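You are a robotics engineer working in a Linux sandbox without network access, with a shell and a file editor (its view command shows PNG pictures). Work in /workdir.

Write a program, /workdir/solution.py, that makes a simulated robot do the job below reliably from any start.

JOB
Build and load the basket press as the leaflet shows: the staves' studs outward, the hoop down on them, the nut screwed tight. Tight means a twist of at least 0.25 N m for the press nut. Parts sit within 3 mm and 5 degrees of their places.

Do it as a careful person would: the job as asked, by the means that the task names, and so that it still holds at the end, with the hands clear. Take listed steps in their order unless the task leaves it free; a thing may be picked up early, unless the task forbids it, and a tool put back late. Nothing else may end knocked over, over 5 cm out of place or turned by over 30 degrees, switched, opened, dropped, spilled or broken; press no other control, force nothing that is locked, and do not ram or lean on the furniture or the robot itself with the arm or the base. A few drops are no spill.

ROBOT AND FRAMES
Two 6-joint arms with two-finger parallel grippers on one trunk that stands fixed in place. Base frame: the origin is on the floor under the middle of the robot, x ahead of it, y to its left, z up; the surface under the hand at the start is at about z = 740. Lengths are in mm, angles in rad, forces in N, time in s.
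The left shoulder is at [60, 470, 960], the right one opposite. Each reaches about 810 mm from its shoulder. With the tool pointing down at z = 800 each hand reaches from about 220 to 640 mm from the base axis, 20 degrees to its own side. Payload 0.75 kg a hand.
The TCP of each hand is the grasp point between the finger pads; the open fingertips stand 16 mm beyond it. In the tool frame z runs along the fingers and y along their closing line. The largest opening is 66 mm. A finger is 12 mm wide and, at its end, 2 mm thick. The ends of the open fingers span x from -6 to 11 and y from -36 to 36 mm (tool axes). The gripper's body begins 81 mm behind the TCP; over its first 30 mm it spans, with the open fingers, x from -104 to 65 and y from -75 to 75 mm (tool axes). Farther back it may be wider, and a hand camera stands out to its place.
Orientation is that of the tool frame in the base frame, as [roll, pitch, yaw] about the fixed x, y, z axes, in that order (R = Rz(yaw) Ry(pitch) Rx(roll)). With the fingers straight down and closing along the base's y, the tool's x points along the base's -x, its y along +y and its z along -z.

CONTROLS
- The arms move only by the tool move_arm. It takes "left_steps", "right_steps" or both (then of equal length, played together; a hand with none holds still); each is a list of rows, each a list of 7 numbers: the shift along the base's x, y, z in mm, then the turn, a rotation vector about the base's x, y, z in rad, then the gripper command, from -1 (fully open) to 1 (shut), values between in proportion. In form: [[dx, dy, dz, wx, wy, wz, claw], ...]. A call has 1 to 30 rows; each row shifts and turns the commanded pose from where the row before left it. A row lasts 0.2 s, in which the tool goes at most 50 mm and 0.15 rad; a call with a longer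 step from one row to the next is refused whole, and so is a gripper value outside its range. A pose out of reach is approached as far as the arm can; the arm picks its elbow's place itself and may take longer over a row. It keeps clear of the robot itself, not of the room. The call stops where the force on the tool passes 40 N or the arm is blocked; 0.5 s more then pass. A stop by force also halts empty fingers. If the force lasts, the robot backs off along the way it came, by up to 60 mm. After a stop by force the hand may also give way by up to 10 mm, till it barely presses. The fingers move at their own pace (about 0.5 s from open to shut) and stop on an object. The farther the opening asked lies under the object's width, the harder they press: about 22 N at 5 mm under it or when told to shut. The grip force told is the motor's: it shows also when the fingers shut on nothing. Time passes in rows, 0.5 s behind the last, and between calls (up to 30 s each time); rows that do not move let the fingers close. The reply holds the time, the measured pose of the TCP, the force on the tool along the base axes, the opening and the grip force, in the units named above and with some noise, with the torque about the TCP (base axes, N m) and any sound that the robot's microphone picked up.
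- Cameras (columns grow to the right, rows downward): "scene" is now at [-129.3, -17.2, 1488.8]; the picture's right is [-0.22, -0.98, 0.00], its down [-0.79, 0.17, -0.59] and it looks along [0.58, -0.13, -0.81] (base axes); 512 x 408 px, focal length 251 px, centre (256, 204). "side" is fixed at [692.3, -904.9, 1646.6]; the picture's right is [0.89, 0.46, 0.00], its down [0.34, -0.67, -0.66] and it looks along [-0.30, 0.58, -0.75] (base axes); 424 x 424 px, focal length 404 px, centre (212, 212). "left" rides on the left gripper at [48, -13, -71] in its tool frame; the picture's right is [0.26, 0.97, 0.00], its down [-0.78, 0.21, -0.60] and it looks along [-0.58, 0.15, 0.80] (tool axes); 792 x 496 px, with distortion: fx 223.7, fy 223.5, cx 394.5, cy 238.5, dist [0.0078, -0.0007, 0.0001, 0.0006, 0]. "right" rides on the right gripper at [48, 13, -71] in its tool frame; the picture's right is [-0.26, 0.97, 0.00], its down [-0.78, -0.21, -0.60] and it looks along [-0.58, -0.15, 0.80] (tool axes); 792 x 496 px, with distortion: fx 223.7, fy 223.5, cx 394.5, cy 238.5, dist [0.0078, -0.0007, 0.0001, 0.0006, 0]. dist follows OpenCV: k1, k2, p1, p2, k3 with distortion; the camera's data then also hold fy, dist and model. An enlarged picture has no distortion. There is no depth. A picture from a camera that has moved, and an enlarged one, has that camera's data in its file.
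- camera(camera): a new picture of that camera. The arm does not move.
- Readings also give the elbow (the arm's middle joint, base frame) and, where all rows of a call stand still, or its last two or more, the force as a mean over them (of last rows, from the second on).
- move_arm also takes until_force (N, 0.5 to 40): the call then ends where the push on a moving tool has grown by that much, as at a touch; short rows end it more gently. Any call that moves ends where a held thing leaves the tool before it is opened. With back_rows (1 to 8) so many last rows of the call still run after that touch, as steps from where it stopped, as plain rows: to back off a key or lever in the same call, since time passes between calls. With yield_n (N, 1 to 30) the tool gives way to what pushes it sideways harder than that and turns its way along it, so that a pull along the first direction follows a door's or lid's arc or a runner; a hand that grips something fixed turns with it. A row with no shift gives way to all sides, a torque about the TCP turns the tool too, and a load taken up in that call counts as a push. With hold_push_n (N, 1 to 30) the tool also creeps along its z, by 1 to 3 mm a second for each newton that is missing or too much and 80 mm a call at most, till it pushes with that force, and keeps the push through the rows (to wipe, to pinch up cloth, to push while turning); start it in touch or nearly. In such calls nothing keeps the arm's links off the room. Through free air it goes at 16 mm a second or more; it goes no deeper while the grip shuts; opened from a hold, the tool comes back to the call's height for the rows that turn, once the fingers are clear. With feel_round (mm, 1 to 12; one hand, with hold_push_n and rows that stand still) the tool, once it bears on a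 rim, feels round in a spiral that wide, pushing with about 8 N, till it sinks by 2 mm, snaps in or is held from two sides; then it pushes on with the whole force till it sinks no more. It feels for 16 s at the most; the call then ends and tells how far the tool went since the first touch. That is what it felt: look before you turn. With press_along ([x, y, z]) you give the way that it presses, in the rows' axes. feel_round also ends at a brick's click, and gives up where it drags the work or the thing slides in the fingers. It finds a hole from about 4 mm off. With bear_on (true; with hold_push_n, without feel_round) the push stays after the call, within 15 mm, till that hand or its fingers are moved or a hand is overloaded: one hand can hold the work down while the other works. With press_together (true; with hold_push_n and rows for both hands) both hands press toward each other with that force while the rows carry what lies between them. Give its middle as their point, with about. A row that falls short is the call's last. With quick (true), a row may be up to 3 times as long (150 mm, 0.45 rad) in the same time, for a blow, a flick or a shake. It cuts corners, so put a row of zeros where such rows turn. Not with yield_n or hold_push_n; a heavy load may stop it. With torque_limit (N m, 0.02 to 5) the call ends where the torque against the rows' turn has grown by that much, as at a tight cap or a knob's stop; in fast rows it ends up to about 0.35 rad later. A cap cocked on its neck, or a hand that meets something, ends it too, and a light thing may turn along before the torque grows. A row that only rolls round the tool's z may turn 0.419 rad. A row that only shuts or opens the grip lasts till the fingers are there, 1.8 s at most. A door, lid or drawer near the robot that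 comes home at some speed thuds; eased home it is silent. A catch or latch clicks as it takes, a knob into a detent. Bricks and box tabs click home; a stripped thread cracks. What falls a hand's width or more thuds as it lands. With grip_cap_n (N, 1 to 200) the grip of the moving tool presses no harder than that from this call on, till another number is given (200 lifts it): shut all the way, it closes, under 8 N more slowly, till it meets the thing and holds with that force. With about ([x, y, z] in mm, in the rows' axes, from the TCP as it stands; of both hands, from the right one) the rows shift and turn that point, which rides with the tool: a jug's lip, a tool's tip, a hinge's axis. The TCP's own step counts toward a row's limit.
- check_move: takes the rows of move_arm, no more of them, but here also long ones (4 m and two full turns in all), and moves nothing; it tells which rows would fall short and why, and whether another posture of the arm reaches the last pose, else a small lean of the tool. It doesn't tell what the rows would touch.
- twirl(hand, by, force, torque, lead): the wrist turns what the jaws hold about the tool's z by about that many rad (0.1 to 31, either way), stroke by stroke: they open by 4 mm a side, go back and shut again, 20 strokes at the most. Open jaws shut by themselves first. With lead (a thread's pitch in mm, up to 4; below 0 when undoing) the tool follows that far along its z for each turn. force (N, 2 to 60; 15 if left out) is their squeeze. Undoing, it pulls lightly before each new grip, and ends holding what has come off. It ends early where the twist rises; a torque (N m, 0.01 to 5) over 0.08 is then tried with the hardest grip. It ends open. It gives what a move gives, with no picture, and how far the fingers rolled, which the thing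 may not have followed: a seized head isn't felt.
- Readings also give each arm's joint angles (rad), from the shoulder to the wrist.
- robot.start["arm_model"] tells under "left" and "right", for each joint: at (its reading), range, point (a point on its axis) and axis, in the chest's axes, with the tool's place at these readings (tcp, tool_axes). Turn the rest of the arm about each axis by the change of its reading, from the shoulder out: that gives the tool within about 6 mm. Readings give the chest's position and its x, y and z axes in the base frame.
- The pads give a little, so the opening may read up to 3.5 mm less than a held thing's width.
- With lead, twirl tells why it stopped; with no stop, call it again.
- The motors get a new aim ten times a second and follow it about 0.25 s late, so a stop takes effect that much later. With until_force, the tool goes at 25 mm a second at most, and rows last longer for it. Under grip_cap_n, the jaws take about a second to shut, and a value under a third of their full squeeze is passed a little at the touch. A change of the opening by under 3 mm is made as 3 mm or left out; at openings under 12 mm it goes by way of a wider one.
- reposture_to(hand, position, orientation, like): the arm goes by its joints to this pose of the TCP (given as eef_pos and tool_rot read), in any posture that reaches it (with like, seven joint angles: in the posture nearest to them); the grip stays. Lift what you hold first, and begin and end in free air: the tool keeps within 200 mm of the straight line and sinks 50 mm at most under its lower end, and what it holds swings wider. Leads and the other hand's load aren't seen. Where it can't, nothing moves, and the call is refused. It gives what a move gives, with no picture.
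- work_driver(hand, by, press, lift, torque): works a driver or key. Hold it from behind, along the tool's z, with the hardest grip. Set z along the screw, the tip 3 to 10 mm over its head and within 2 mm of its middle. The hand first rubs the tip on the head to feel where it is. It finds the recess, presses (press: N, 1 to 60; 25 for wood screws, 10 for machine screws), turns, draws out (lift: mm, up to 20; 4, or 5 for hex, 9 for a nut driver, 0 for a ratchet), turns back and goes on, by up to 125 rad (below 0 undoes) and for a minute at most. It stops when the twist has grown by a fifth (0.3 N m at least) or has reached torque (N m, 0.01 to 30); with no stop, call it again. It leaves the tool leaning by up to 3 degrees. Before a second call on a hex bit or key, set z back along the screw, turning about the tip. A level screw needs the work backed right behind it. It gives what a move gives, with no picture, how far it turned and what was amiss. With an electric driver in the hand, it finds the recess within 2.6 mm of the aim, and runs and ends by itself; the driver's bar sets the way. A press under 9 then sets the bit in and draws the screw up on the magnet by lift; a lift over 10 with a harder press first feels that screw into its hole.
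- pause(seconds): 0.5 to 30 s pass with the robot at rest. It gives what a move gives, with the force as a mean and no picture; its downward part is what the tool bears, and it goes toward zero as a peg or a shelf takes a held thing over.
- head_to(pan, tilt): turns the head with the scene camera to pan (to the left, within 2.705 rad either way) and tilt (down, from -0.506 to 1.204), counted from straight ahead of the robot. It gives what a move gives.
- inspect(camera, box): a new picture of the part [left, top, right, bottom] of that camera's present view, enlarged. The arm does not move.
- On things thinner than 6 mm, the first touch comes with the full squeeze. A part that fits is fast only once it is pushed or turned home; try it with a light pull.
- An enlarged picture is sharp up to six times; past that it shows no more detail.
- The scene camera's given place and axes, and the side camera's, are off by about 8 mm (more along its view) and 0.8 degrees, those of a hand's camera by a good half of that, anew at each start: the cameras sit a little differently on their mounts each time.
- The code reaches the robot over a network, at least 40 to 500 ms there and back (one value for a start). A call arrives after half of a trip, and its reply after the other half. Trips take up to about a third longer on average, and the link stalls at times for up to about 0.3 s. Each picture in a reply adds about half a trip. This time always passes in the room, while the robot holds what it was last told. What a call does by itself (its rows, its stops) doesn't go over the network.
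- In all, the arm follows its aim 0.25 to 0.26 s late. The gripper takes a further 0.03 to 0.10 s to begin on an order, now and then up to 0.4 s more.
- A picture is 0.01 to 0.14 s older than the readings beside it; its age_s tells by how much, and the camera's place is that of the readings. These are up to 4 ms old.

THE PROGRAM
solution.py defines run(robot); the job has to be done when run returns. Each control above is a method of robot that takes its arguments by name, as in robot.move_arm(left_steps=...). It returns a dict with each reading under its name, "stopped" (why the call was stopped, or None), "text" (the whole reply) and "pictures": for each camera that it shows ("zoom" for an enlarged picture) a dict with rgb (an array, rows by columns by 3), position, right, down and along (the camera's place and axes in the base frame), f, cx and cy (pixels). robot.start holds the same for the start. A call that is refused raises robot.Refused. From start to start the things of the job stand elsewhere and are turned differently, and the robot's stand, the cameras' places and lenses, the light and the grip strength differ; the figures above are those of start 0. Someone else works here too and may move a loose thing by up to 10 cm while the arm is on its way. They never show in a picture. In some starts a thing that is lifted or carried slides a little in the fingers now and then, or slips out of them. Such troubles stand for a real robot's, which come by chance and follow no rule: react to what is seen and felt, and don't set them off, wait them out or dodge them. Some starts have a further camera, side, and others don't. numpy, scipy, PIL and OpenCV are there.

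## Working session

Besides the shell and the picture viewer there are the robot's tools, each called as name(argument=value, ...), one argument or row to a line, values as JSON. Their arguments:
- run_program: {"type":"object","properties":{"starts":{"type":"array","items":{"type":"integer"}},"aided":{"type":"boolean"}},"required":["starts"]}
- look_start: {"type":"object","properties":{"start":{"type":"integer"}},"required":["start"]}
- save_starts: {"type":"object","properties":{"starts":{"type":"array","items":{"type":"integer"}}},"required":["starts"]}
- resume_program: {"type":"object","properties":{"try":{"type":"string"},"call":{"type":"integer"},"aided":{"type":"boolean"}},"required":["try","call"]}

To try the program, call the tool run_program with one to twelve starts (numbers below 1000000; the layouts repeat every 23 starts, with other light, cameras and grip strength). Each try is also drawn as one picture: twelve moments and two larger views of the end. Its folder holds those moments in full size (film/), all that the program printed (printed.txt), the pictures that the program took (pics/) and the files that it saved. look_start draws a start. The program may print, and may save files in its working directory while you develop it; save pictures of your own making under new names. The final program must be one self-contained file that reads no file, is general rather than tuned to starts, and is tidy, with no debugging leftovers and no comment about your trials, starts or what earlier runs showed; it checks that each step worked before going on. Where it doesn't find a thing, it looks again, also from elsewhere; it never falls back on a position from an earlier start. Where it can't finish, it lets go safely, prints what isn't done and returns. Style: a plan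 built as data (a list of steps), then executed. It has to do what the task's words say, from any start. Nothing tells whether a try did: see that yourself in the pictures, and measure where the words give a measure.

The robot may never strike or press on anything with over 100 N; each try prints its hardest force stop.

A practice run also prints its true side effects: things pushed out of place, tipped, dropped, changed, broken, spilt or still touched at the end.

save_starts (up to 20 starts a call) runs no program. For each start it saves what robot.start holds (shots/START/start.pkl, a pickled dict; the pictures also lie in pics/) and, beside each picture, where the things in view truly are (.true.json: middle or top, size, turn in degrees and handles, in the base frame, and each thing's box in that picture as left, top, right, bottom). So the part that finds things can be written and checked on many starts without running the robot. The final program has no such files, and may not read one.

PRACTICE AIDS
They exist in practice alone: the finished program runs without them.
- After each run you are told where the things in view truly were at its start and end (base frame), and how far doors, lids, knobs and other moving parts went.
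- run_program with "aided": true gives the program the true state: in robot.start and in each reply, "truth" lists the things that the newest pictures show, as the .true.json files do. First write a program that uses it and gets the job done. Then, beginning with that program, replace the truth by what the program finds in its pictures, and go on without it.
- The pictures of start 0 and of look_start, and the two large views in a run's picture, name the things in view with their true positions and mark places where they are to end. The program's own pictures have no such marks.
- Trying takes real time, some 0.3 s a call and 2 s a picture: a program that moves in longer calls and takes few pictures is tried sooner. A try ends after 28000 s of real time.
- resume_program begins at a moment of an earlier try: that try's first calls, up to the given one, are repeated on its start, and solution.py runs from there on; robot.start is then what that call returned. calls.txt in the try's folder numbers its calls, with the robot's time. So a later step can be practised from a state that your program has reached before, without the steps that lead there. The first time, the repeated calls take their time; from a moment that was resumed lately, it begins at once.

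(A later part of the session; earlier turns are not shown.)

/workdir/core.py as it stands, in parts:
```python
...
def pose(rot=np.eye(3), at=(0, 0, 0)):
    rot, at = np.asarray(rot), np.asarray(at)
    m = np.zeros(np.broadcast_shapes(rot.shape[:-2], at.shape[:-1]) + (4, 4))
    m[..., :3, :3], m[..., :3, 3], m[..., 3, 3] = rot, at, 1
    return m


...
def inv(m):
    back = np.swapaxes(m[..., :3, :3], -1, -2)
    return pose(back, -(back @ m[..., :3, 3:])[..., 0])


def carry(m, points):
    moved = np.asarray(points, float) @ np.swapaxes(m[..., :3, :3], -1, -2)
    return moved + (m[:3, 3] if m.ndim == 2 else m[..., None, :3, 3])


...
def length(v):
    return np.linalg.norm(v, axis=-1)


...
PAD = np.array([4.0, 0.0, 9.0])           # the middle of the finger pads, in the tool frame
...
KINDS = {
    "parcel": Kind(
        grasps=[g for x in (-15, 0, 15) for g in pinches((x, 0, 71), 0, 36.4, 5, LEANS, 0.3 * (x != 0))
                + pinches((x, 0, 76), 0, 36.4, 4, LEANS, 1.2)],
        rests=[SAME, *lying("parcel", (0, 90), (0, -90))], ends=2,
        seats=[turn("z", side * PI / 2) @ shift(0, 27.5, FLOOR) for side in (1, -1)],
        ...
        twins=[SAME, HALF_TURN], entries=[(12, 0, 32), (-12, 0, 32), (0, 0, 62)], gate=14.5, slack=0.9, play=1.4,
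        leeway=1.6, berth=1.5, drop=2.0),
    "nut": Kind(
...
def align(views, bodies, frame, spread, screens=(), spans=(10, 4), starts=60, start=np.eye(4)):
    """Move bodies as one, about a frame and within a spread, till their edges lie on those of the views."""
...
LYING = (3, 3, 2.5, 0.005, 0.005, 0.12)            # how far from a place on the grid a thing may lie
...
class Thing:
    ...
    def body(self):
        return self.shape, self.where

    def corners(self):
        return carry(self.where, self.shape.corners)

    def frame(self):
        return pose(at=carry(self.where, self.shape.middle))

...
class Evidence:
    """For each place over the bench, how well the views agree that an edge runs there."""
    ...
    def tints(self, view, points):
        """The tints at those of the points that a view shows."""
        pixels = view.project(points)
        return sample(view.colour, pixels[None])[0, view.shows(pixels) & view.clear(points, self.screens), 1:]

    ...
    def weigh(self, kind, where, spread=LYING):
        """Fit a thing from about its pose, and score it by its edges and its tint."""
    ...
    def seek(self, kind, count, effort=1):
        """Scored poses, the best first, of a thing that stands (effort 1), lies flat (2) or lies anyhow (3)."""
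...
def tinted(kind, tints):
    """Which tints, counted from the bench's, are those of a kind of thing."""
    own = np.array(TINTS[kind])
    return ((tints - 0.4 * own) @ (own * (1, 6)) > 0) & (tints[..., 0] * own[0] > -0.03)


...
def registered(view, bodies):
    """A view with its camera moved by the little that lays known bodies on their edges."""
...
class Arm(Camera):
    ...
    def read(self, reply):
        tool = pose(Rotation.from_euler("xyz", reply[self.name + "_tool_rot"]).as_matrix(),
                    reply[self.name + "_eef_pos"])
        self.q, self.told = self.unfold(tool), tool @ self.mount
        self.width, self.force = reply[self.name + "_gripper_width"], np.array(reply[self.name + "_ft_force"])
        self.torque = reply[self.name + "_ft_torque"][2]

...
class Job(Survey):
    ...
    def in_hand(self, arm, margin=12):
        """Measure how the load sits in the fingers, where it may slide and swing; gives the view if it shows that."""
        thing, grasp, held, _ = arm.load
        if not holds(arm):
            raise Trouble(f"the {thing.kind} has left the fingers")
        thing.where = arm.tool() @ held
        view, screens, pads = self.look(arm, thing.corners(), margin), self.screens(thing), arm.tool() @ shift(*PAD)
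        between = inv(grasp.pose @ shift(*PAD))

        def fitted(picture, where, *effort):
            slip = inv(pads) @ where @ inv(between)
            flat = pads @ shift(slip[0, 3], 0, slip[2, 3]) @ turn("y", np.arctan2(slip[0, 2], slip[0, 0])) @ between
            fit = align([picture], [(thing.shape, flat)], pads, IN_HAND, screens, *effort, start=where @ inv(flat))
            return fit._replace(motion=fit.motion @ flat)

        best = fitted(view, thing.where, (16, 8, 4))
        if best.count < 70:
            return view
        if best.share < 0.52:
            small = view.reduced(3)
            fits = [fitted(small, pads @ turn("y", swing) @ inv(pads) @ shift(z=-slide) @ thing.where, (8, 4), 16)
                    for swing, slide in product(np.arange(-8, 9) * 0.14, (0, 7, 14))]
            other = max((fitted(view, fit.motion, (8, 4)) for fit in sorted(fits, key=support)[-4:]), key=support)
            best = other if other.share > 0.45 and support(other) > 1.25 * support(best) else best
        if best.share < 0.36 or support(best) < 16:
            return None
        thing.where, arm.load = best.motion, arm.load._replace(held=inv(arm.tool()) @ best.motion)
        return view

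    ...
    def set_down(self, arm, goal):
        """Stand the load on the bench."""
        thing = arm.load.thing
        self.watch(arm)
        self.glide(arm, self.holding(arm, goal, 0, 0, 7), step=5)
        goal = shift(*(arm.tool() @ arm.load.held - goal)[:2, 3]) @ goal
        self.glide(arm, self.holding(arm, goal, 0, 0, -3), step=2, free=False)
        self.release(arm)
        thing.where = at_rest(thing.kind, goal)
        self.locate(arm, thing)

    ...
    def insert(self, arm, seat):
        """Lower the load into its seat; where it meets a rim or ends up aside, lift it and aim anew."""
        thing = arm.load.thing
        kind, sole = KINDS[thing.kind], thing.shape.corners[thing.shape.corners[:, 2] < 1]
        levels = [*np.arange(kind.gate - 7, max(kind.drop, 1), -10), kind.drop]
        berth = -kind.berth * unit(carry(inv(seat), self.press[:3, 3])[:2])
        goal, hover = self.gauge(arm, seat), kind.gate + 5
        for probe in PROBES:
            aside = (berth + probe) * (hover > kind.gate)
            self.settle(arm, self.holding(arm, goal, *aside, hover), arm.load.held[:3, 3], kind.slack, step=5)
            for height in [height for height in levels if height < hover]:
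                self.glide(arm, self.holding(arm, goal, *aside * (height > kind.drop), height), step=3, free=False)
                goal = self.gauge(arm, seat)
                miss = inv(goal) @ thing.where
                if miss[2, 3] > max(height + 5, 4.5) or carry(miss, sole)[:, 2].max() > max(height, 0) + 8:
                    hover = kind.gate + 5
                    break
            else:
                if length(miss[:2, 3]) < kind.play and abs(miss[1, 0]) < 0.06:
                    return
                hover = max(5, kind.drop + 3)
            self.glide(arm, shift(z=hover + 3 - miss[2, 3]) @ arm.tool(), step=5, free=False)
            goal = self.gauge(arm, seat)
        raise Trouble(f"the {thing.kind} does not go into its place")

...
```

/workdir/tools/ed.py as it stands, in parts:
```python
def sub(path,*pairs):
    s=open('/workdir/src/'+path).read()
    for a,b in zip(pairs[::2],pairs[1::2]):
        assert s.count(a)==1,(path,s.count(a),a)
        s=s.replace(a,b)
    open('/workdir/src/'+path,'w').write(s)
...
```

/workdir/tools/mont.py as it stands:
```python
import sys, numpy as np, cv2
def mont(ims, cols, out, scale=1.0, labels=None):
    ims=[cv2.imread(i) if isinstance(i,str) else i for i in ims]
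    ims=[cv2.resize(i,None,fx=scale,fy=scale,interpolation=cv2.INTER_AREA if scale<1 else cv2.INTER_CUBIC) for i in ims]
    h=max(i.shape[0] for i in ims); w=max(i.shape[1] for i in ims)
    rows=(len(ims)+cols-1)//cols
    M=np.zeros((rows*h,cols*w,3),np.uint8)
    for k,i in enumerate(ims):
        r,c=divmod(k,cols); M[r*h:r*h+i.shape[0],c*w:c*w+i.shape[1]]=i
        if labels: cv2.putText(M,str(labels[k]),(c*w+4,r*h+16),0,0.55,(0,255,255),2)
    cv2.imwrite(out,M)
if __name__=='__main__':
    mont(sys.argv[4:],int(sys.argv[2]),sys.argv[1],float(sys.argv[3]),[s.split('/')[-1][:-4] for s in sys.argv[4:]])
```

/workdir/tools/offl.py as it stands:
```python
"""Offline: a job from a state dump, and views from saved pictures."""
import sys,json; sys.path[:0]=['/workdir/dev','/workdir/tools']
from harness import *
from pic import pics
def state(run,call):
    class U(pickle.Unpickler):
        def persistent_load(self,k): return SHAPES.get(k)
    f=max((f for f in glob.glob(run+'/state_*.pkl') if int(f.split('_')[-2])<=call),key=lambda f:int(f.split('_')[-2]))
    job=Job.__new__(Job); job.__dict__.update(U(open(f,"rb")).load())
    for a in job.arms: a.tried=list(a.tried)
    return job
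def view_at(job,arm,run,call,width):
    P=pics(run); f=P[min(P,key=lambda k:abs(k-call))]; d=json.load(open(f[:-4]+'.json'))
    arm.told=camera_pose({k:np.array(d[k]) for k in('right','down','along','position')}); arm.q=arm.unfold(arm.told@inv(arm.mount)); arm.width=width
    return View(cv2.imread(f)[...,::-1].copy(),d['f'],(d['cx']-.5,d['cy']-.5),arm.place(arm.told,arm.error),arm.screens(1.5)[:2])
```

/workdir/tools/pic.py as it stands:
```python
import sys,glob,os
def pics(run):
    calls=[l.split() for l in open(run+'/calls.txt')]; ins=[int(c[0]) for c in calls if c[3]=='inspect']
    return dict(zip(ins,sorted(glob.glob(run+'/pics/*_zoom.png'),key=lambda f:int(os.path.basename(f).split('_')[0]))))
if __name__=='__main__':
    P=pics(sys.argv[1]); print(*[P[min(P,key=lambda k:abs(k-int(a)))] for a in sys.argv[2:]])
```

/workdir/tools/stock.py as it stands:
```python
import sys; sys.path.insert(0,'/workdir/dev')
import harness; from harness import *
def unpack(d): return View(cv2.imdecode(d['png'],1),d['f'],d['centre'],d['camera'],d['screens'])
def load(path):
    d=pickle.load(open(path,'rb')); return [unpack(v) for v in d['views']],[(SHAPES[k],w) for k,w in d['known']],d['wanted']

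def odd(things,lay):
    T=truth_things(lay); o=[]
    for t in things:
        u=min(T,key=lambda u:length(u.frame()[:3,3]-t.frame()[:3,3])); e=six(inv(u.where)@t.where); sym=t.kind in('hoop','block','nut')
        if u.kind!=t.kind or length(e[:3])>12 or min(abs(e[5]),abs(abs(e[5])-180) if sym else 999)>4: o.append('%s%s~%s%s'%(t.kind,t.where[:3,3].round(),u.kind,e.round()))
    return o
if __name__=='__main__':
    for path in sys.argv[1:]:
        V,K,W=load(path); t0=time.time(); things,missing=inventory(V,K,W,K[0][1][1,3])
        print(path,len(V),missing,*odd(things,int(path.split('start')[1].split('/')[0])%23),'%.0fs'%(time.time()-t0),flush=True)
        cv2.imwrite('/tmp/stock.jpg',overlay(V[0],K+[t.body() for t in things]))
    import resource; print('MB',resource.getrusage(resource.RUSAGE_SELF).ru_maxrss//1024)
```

View /tmp/m.png

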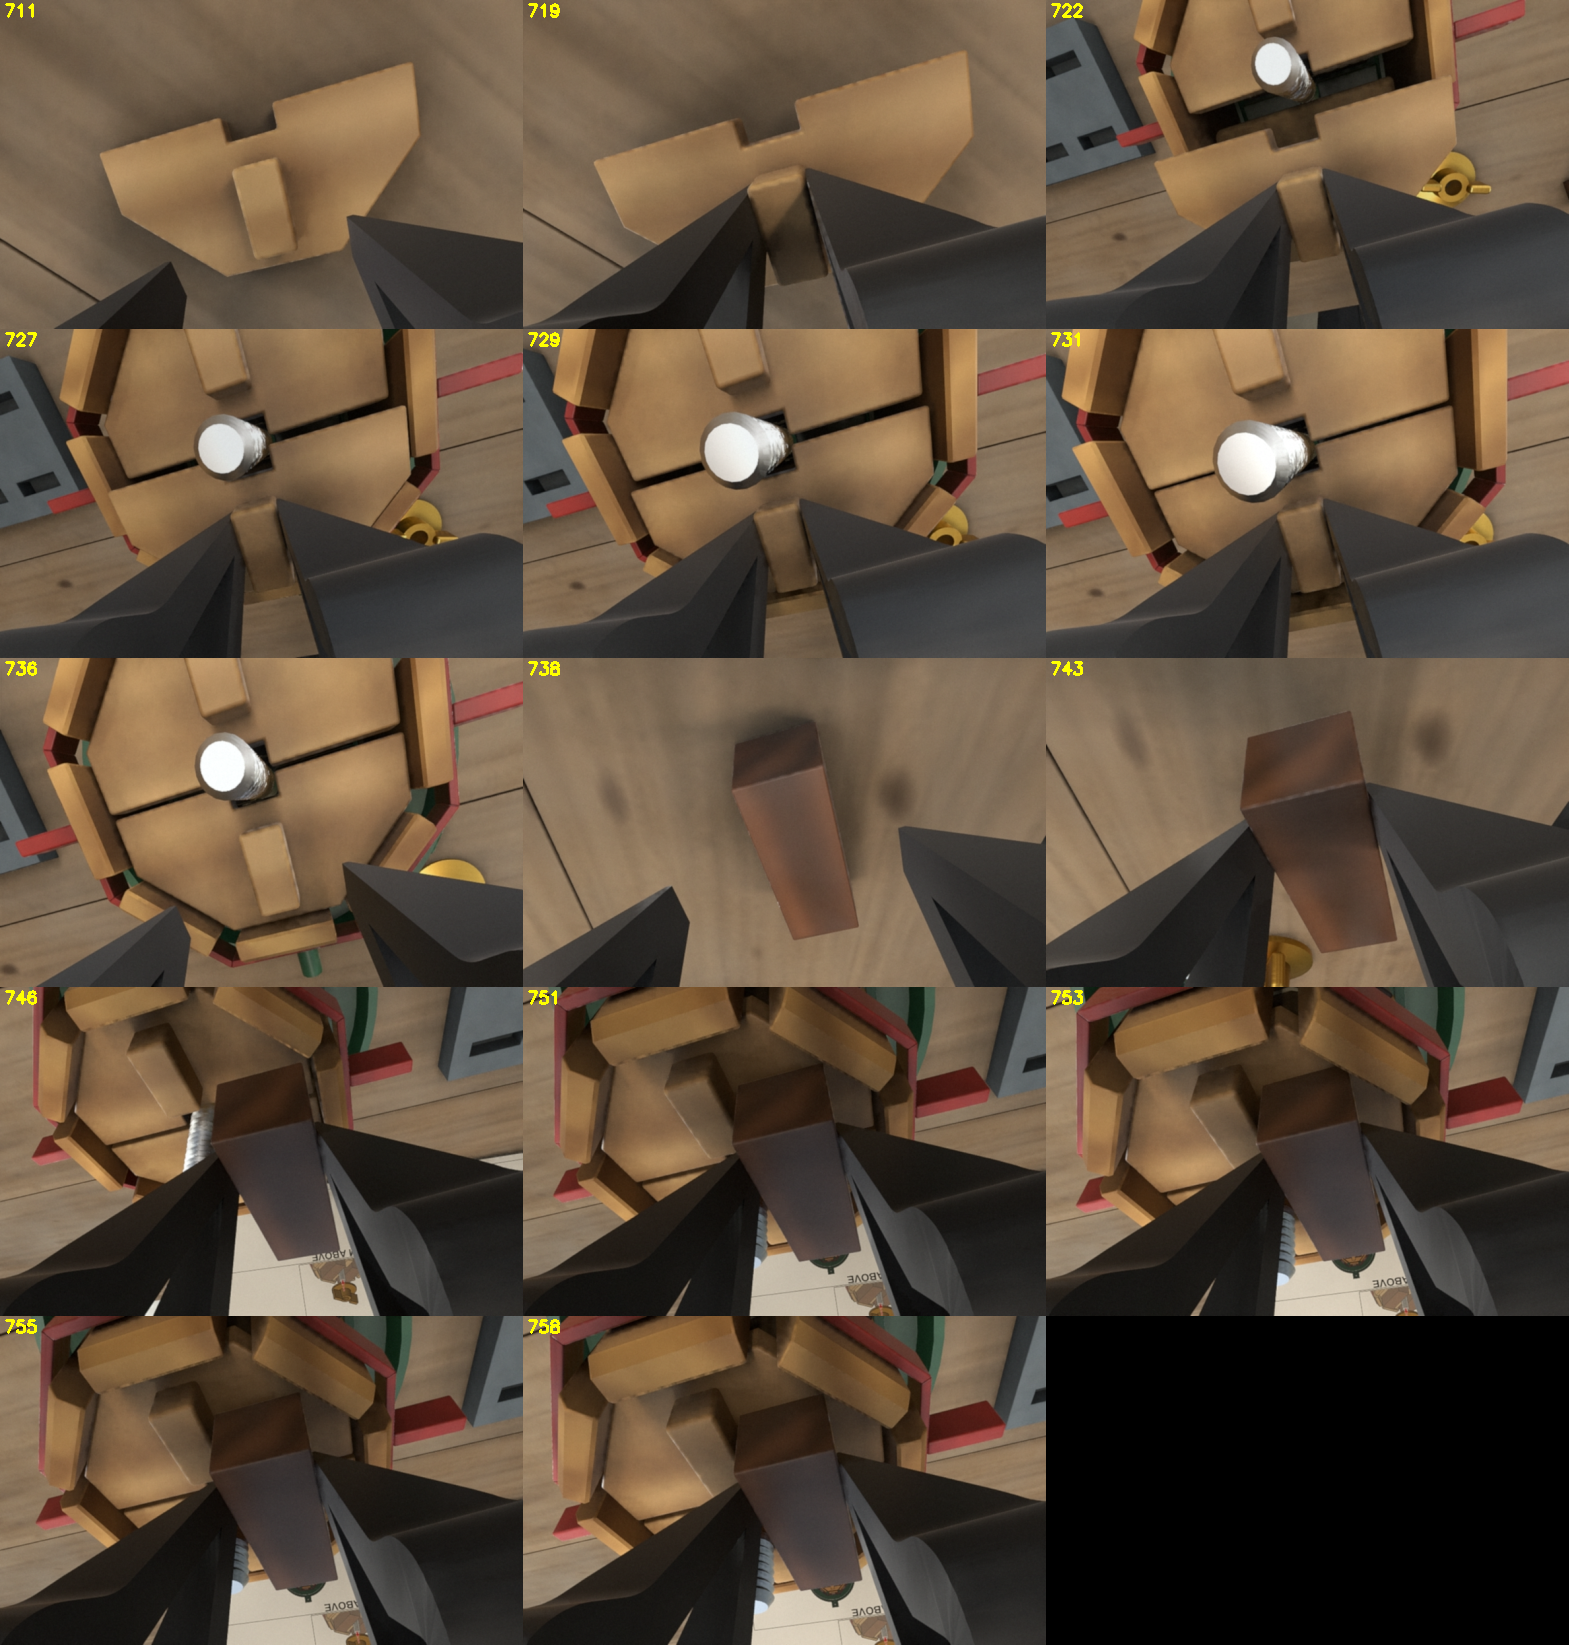

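```bash
cd /workdir; python3 - <<'EOF'
import sys; sys.path.insert(0,'tools')
from mont import mont
r='runs/061_start150/'
F=['o0706_gauge','o0711_confirm','o0727_gauge','o0732_confirm','o0748_gauge','o0801_confirm']
mont([r+f+'.jpg' for f in F],2,'/tmp/m.png',1.0,F)
EOF
```

```text
(no output)
```

View /tmp/m.png

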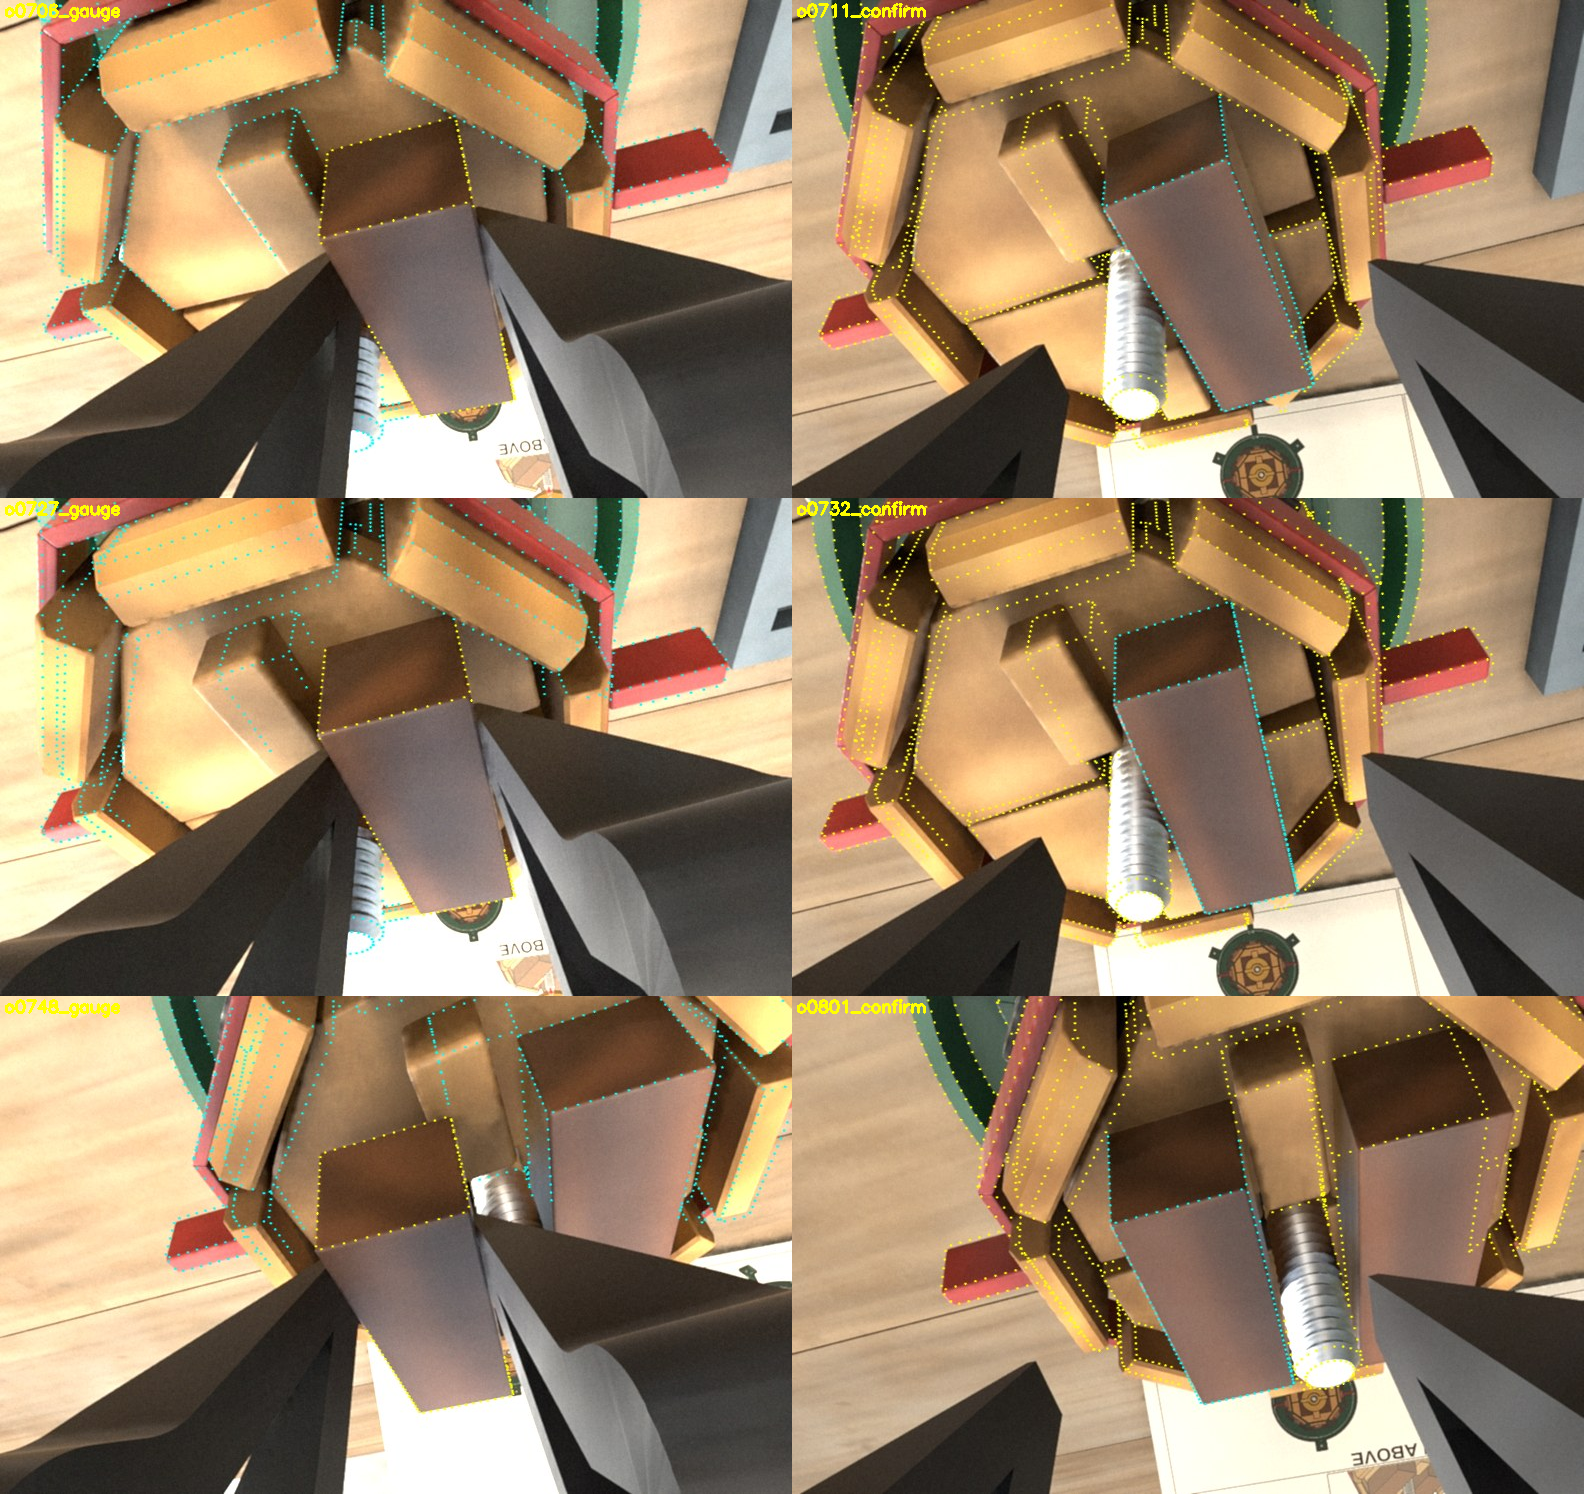

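```bash
cd /workdir; cat > /tmp/blk.py <<'EOF'
import re,glob,numpy as np
R=[]
for f in sorted(glob.glob('runs/0[4-6]*/log.txt')):
    if int(f.split('/')[1][:3])<48: continue
    kind=None; last=None; share=None
    for l in open(f):
        if l.startswith('=='):
            p=l.split(); kind=p[2]; last=None; lean=re.search(r'lean (\d+)',l)[1]; pad=re.search(r'pad \[(.*?)\]',l)[1]
        m=re.match(r'\s+off \[(.*?)\] held \[(.*?)\]',l)
        if m: last=[np.array(x.split(),float) for x in m.groups()]
        m=re.match(r'\s+(\d+) gauge .*\| (\d\.\d+)',l)
        if m: share=float(m[2]); n=m[1]
        m=re.match(r'\s+(\d+) confirm (\d\.\d+)',l)
        if m: after=float(m[2])
        m=re.match(r'\s+sits (\w+) \[(.*?)\]',l)
        if m and kind=='block' and last is not None:
            s=np.array(m[2].split(),float); py=float(pad.split()[1])
            lift=last[1][2]+np.radians(last[1][3])*py
            R.append((last[0][2]+np.radians(last[0][3])*py-lift+2.5-5.5*np.sin(np.radians(int(lean))),f.split('/')[1],n,lean,last[0][2],round(lift,1),m[1],(s-last[0])[[0,1,5]].round(1),round(after-share,2))); last=None
for r in sorted(R,key=lambda r:r[0]): print('%.1f'%r[0],*r[1:])
EOF
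python3 /tmp/blk.py
```

```text
-1.4 061_start150 965 15 -1.4 1.1 True [-1.  -1.  -2.1] -0.18
0.4 061_start150 1072 15 0.8 1.5 False [-0.6 -0.3  0.3] 0.04
0.4 061_start150 796 15 0.8 1.4 True [ 0.5  1.6 -0.6] -0.02
0.4 061_start150 706 15 1.0 1.7 False [-2.  -0.9  6.6] -0.15
0.8 061_start150 1092 15 0.4 0.7 True [0.  0.  0.3] 0.05
0.8 061_start149 573 1 0.6 2.2 True [0.2 0.  0.2] -0.02
1.1 061_start150 727 15 0.4 0.4 True [ 0.1 -0.1  0.6] 0.02
1.1 048_start127 764 15 0.2 0.1 True [-1.2  0.6  0.4] 0.07
1.2 048_start127 790 15 1.8 1.8 True [-0.2  1.2 -0.1] -0.03
1.4 061_start149 594 15 0.2 -0.3 True [ 0.1 -0.8 -0.3] 0.06
1.9 048_start127 590 15 2.4 1.7 True [-0.7 -0.2  0.4] 0.04
2.5 051_start135 492 15 1.6 0.1 True [0.3 0.  0. ] 0.0
2.5 060_start144 566 1 2.1 2.1 True [-0.7 -0.6  0.8] 0.0
2.6 048_start128 782 1 0.7 0.4 True [-0.7  0.   0.6] 0.01
2.6 061_start149 531 15 1.6 0.1 False [-1.3  0.2 -0.5] 0.09
2.6 060_start148 698 15 1.8 0.3 True [-0.3 -0.1  0.4] 0.04
2.7 048_start103 700 1 1.1 1.0 False [-0.1  1.3 -1. ] 0.05
2.7 061_start150 934 15 0.9 -0.8 True [ 0.  -0.1 -0.3] 0.05
2.7 048_start126 519 1 0.9 0.6 True [0.2 0.  0. ] 0.01
2.8 061_start146 593 15 2.5 0.7 True [-0.2  0.6  0. ] 0.06
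3.0 061_start150 1258 15 1.3 -0.7 True [-0.6 -0.2 -1. ] 0.1
3.0 048_start103 748 1 3.3 2.0 True [-0.3 -0.1  0.6] -0.01
3.0 048_start127 740 15 2.0 0.1 False [ 0.3 -0.4 -0.1] 0.06
3.1 061_start150 1281 15 1.4 -0.5 True [ 0.3  0.  -0.1] 0.01
3.1 060_start147 617 15 2.3 0.2 True [0.9 0.  0. ] 0.07
3.4 048_start126 652 1 2.0 0.9 True [ 0.6 -0.3 -0.1] 0.05
3.5 048_start128 806 1 0.2 -1.1 True [-0.6 -0.6  0.2] 0.02
3.5 048_start127 612 15 2.2 -0.2 True [ 0.6 -1.1  0. ] 0.0
3.6 060_start147 640 15 2.7 0.7 True [ 0.6 -0.2  0.2] 0.02
3.6 060_start148 717 15 3.0 0.8 True [ 0.4 -0.6  0. ] 0.05
3.7 061_start149 551 1 2.0 1.0 False [0.  1.8 1. ] -0.08
3.7 051_start136 746 1 2.2 0.8 True [0.4 0.7 0.1] 0.06
3.8 048_start128 760 1 2.2 0.8 True [ 0.6 -0.1  0.3] -0.02
3.8 051_start135 581 1 1.4 0.0 False [-0.8  1.7  0.3] 0.01
3.9 060_start144 630 1 2.8 1.3 True [-0.1 -0.3 -0.6] 0.02
3.9 061_start151 672 1 2.8 1.3 True [ 0.2 -1.   0.3] -0.06
4.1 048_start126 542 1 2.6 0.3 True [0.3 0.5 0.3] 0.02
4.1 051_start135 603 1 1.3 -0.4 True [-0.3 -1.1  0.5] 0.01
4.3 061_start151 545 1 2.2 0.3 True [0.7 1.2 0. ] 0.0
4.5 051_start134 624 1 4.5 2.2 True [-0.5 -1.   1.7] 0.01
4.5 061_start150 1160 15 1.6 -1.8 True [-0.3 -0.1  0.3] -0.06
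4.6 051_start135 467 1 2.2 0.0 True [-1.  -0.4  0.1] 0.02
4.7 061_start151 702 1 2.0 -0.1 True [0.4 0.6 0. ] 0.02
4.8 061_start151 520 1 2.7 0.3 True [ 0.8 -0.4 -0.5] 0.01
4.9 051_start136 720 1 1.9 -0.5 True [0.5 0.4 0.5] -0.02
4.9 048_start128 943 1 3.6 0.3 True [-1.   0.3 -0.3] 0.02
5.1 051_start134 581 1 2.0 -0.7 True [-0.4  0.6  0.1] -0.01
5.6 061_start146 614 1 3.3 0.4 True [-0.1  0.   0.3] 0.02
5.7 048_start126 631 1 3.2 -0.3 True [0.3 0.2 0.2] 0.03
5.8 051_start135 677 1 3.3 -0.5 True [-0.3 -0.3  0.3] 0.04
6.2 048_start103 726 1 2.7 -1.4 True [ 0.1 -0.1  0. ] 0.06
```

```bash
cd /workdir; cat > /tmp/e.py <<'EOF'
import sys; sys.path.insert(0,'/workdir/tools')
from ed import *
sub('9_job.py','''        thing = arm.load.thing
        kind, sole = KINDS[thing.kind], thing.shape.corners[thing.shape.corners[:, 2] < 1]
        levels = [*np.arange(kind.gate - 7, max(kind.drop, 1), -10), kind.drop]
''','''        thing, grasp, held, _ = arm.load
        kind, sole = KINDS[thing.kind], thing.shape.corners[thing.shape.corners[:, 2] < 1]
        deeper = (carry(grasp.pose, PAD) - carry(inv(held), PAD))[2]
        drop = kind.drop + np.clip(deeper, 0, 2.5) * (kind.drop > 0)
        levels = [*np.arange(kind.gate - 7, max(drop, 1), -10), drop]
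''','(height > kind.drop)','(height > drop)','hover = max(5, kind.drop + 3)','hover = max(5, drop + 3)')
sub('2_parts.py','drop=2.0','drop=3.5')
EOF
python3 /tmp/e.py; tools/build.sh; awk 'length>120' core.py
cat > /tmp/s150.py <<'EOF'
import sys; sys.path.insert(0,'/workdir/tools')
from stock import *
from offl import state
run='runs/061_start150'
job=state(run,281); B=[t for t in job.things if t.kind=='board']
for n in (1,2,3):
    V,K,W=load(run+'/stock%d.pkl'%n)
    others=K+[x.body() for x in job.things if x.kind!='board']
    V=[registered(v,others) for v in V]; E=Evidence(V,others,K[0][1][1,3])
    for t in B:
        f=E.weigh('board',t.where); fit=align(V,[t.body()],t.frame(),LYING,E.screens,(6,3),20)
        inside=carry(f.where,t.shape.inside); seen=np.vstack([E.tints(v,inside)-w for v,w in zip(E.views,E.wood)])
        print(n,t.where[:3,3].round(),'score %.2f share %.2f/%d alike %.2f'%(f.score,fit.share,fit.count,tinted('board',seen).mean()),np.median(seen,0).round(2),[round(align([v],[(t.shape,f.where)],t.frame(),LYING,E.screens,(6,3),20).share,2) for v in V])
    print('  seek',[('%.2f'%f.score,f.where[:2,3].round()) for f in E.seek('board',6,1)[:4]])
    if n==2: cv2.imwrite('/tmp/m.png',cv2.resize(V[0].rgb[...,::-1],None,fx=.8,fy=.8,interpolation=cv2.INTER_AREA))
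EOF
OMP_NUM_THREADS=1 python3 /tmp/s150.py
```

```text
1 [ 504. -310.  739.] score 0.51 share 0.52/1351 alike 1.00 [0.21 0.07] [np.float64(0.68), 0.0, np.float64(0.63), np.float64(0.71), np.float64(0.76), np.float64(0.74), 0.0, np.float64(0.73), np.float64(0.77)]
1 [ 487. -550.  739.] score 0.35 share 0.36/1074 alike 0.89 [0.19 0.06] [np.float64(0.74), np.float64(0.56), np.float64(0.35), np.float64(0.8), np.float64(0.72), np.float64(0.71), np.float64(0.04), 0.0, 0.0]
  seek [('0.51', array([ 504., -310.])), ('0.42', array([ 486., -555.])), ('0.26', array([ 486., -304.])), ('0.19', array([ 468., -312.]))]
2 [ 504. -310.  739.] score 0.50 share 0.51/1300 alike 1.00 [0.21 0.07] [np.float64(0.67), 0.0, np.float64(0.63), np.float64(0.7), np.float64(0.77), np.float64(0.72), 0.0, np.float64(0.75), np.float64(0.77)]
2 [ 487. -550.  739.] score 0.37 share 0.38/1058 alike 0.90 [0.2  0.06] [np.float64(0.74), np.float64(0.58), np.float64(0.47), np.float64(0.79), np.float64(0.71), np.float64(0.71), np.float64(0.04), 0.0, 0.0]
  seek [('0.50', array([ 504., -310.])), ('0.37', array([ 488., -556.])), ('0.26', array([ 486., -304.])), ('0.20', array([ 469., -312.]))]
3 [ 504. -310.  739.] score 0.53 share 0.54/1998 alike 1.00 [0.21 0.07] [np.float64(0.67), 0.0, np.float64(0.63), np.float64(0.72), np.float64(0.77), np.float64(0.71), 0.0, np.float64(0.75), np.float64(0.77), np.float64(0.67), np.float64(0.61), 0.0, 0.0, np.float64(0.7), 0.0, 0.0, 0.0]
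3 [ 487. -550.  739.] score 0.43 share 0.44/1300 alike 0.92 [0.21 0.07] [np.float64(0.74), np.float64(0.58), np.float64(0.72), np.float64(0.79), np.float64(0.71), np.float64(0.71), np.float64(0.04), 0.0, 0.0, np.float64(0.76), 0.0, 0.0, 0.0, 0.0, 0.0, 0.0, 0.0]
  seek [('0.53', array([ 504., -310.])), ('0.43', array([ 486., -550.])), ('0.25', array([ 486., -304.])), ('0.20', array([ 468., -312.]))]
```

View /tmp/m.png

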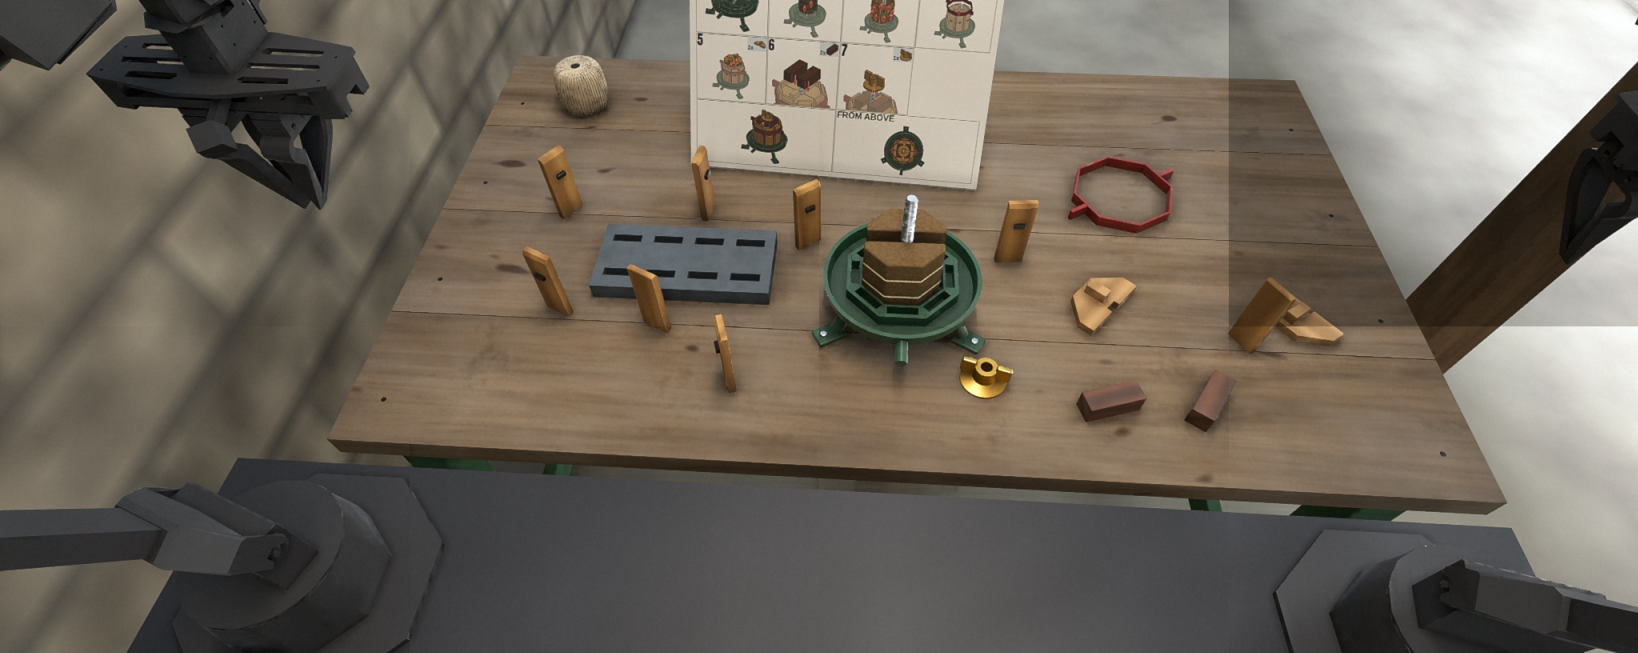

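```bash
cd /workdir; for d in runs/0[4-6]*; do [ -f $d/log.txt ] && grep -q "^STOCK 1 " $d/log.txt && echo "$d $(grep -m1 '^CAL' $d/log.txt | cut -c1-20) $(grep '^STOCK' $d/log.txt | awk '{printf "%s/%s ", $3,$NF}')"; done; grep -A1 "^CAL" runs/061_start150/log.txt | cut -c1-400; grep sighting runs/061_start150/log.txt | cut -c1-100
```

```text
runs/042_start122 CAL 21 median 0.25 m 9/117s 9/10s 
runs/042_start123 CAL 20 median 0.18 m 9/199s 
runs/042_start124 CAL 21 median 0.18 m 9/197s 
runs/042_start125 CAL 21 median 0.12 m 9/118s 9/49s 
runs/044_start103 CAL 21 median 0.19 m 9/137s 9/127s 9/55s 9/52s 9/50s 9/47s 9/43s 9/58s 9/49s 
runs/044_start105 CAL 21 median 0.21 m 9/139s 9/97s 9/56s 9/85s 9/9s 9/8s 
runs/044_start107 CAL 21 median 0.14 m 9/43s 9/101s 9/8s 9/14s 
runs/044_start108 CAL 21 median 0.20 m 9/135s 9/162s 9/50s 9/58s 9/41s 9/44s 9/42s 9/7s 
runs/048_start103 CAL 21 median 0.20 m 9/167s 9/55s 9/48s 9/47s 9/5s 
runs/048_start126 CAL 21 median 0.18 m 9/117s 9/9s 
runs/048_start127 CAL 21 median 0.17 m 9/168s 
runs/048_start128 CAL 21 median 0.21 m 9/168s 9/18s 9/9s 9/48s 17/81s 9/45s 17/86s 16/80s 9/47s 16/82s 17/84s 9/51s 17/81s 16/73s 9/49s 16/75s 17/78s 9/48s 17/78s 16/67s 9/44s 16/76s 17/77s 9/51s 17/74s 16/76s 
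runs/051_start134 CAL 21 median 0.19 m 9/150s 9/88s 
runs/051_start135 CAL 21 median 0.20 m 9/219s 9/16s 
runs/051_start136 CAL 21 median 0.14 m 9/156s 9/10s 9/20s 
runs/055_start144 CAL 21 median 0.14 m 9/24s 
runs/057_start135  9/49s 9/14s 9/47s 9/74s 9/80s 9/50s 9/76s 9/99s 9/47s 9/69s 
runs/060_start144 CAL 21 median 0.17 m 9/31s 9/45s 
runs/060_start146 CAL 21 median 0.22 m 9/174s 9/49s 9/54s 9/66s 9/66s 9/59s 9/52s 9/17s 9/19s 9/56s 
runs/060_start147 CAL 21 median 0.25 m 9/100s 9/76s 
runs/060_start148 CAL 21 median 0.15 m 9/139s 9/61s 9/58s 
runs/061_start146 CAL 21 median 0.21 m 9/250s 9/110s 
runs/061_start149 CAL 21 median 0.18 m 9/278s 
runs/061_start150 CAL 21 median 0.19 m 9/247s 9/112s 17/190s 17/158s 9/48s 9/8s 8/5s 
runs/061_start151 CAL 21 median 0.20 m 9/197s 9/57s 
CAL 21 median 0.19 max [0.3 0.4 0.4 0.3 0.4 0.4 0.3 0.4 0.4 0.2 0.5 0.3 1.3 0.4 1.  0.4 0.9 0.4 0.5 0.3 0.8] [482.23 -56.37  -0.28]
## 62 take_stock t=172
   11 sighting 0.78/390 [-2.7  0.4 -7.1  0.3  0.1  0. ]
   12 sighting 0.85/223 [ 4.8 -1.3 -2.4 -0.  -0.  -0.1]
   15 sighting 0.78/394 [ 7.9 -8.8 -3.1 -0.6 -1.   0.2]
   17 sighting 0.80/393 [ 0.  -1.2  3.3 -0.4 -0.1  0.6]
   19 sighting 0.82/386 [ 0.4  1.4 -0.2  0.4 -0.2 -0.1]
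   21 sighting 0.71/392 [ 0.6 -0.2 -0.5  0.  -0.1  0. ]
   24 sighting 0.73/393 [-0.6 -0.3 -0.2 -0.2  0.1 -0.1]
   26 sighting 0.74/391 [ 0.1 -0.5 -0.2 -0.  -0.1  0.1]
   28 sighting 0.79/389 [-0.3 -0.   0.6 -0.1  0.2 -0.2]
   31 sighting 0.80/227 [ 0.7  1.  -0.2 -0.1 -0.   0. ]
   34 sighting 0.79/223 [-0.2 -0.3 -0.4 -0.2 -0.2  0.1]
   36 sighting 0.83/228 [-0.1 -0.5  0.1 -0.  -0.  -0. ]
   40 sighting 0.78/392 [-12.8  -4.3  23.4  -1.    4.5   2. ]
   42 sighting 0.76/389 [ 4.6 -5.3 -0.1 -0.1 -0.4  0.3]
   45 sighting 0.79/371 [ -5.8 -12.3  -3.3  -0.9  -0.2  -0.8]
   48 sighting 0.76/393 [ 1.   0.7 -0.1  0.1 -0.1 -0. ]
   52 sighting 0.80/221 [-0.2  0.9  1.5  0.8 -0.1 -0.1]
   54 sighting 0.82/228 [-0.9 -1.   0.5  0.   0.2 -0. ]
   56 sighting 0.77/233 [-1.1 -0.2  0.8 -0.2  0.2 -0.1]
   60 sighting 0.79/222 [-1.  -0.1  0.9 -0.   0.2 -0. ]
   62 sighting 0.78/224 [-0.3 -0.5  0.9 -0.1  0.   0. ]
```

```bash
cd /workdir; cat > /tmp/sc.py <<'EOF'
import sys,re; sys.path.insert(0,'/workdir/tools')
from stock import *
from offl import state
def loose(E,kind,where,s=1.0):
    F=[align([v],[(SHAPES[kind],where)],pose(at=carry(where,SHAPES[kind].middle)),(s,s,s,1e-4,1e-4,1e-4),E.screens,(5,),8) for v in E.sharp]
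    return sum(f.share*f.count for f in F)/max(1,sum(f.count for f in F))
for run in sys.argv[1:]:
    n=int(re.search(r'## (\d+) fetch',open(run+'/log.txt').read())[1]); job=state(run,n)
    V,K,W=load(run+'/stock1.pkl')
    V=[registered(v,K) for v in V]; E=Evidence(V,K,K[0][1][1,3]); R=[]
    for t in job.things:
        f=E.weigh(t.kind,t.where); j=align(V,[(t.shape,f.where)],t.frame(),LYING,E.screens,(3,),6).share
        R.append((f.score,t.kind,f.score/j*loose(E,t.kind,f.where,1.5)))
    bad=[]
    for kind in('board','block','stave'):
        for f in E.seek(kind,12 if kind=='stave' else 6,1):
            if min(length(t.where[:2,3]-f.where[:2,3]) for t in job.things)>45 and f.score>0.1:
                j=align(V,[(SHAPES[kind],f.where)],pose(at=f.where[:3,3]),LYING,E.screens,(3,),6).share
                bad.append((f.score,kind,f.score/max(j,.05)*loose(E,kind,f.where,1.5)))
    print(run,' '.join('%.2f:%s:%.2f'%r for r in sorted(R)[:4]),'| false',' '.join('%.2f:%s:%.2f'%r for r in sorted(bad)[::-1][:3]),flush=True)
EOF
(OMP_NUM_THREADS=1 python3 /tmp/sc.py runs/061_start150 runs/061_start149 runs/060_start144 runs/060_start148 runs/051_start134 runs/051_start135 runs/048_start126 > /tmp/r1.txt 2>&1 &  OMP_NUM_THREADS=1 python3 /tmp/sc.py runs/061_start146 runs/061_start151 runs/060_start147 runs/051_start136 runs/048_start127 runs/048_start128 runs/048_start103 > /tmp/r2.txt 2>&1; wait); cat /tmp/r1.txt /tmp/r2.txt
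```

```text
runs/061_start150 0.45:block:0.67 0.47:board:0.64 0.48:parcel:0.54 0.51:block:0.65 | false 
runs/061_start149 0.47:block:0.57 0.49:block:0.67 0.50:board:0.62 0.51:parcel:0.55 | false 0.10:block:0.10
runs/060_start144 0.50:parcel:0.61 0.56:block:0.67 0.59:stave:0.71 0.60:parcel:0.68 | false 
runs/060_start148 0.46:parcel:0.61 0.51:stave:0.67 0.51:board:0.69 0.53:block:0.64 | false 
runs/051_start134 0.47:parcel:0.57 0.53:block:0.65 0.53:stave:0.62 0.57:nut:0.74 | false 
runs/051_start135 0.49:stave:0.62 0.52:parcel:0.59 0.52:block:0.63 0.53:stave:0.69 | false 
runs/048_start126 0.51:parcel:0.60 0.53:parcel:0.63 0.54:block:0.74 0.55:stave:0.71 | false 
runs/061_start146 0.46:block:0.64 0.48:parcel:0.59 0.52:stave:0.71 0.53:block:0.77 | false 0.25:board:0.27
runs/061_start151 0.45:parcel:0.55 0.52:stave:0.66 0.52:stave:0.66 0.53:parcel:0.58 | false 0.10:block:0.11 0.10:block:0.11
runs/060_start147 0.45:board:0.64 0.47:stave:0.57 0.53:hoop:0.65 0.53:stave:0.64 | false 0.17:block:0.24
runs/051_start136 0.47:parcel:0.56 0.50:parcel:0.53 0.54:block:0.65 0.54:block:0.74 | false 
runs/048_start127 0.44:parcel:0.48 0.47:block:0.62 0.51:stave:0.59 0.54:stave:0.70 | false 
runs/048_start128 0.43:parcel:0.52 0.49:stave:0.65 0.50:stave:0.63 0.51:stave:0.62 | false 
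runs/048_start103 0.52:block:0.64 0.53:board:0.66 0.53:stave:0.69 0.54:block:0.74 | false 
```

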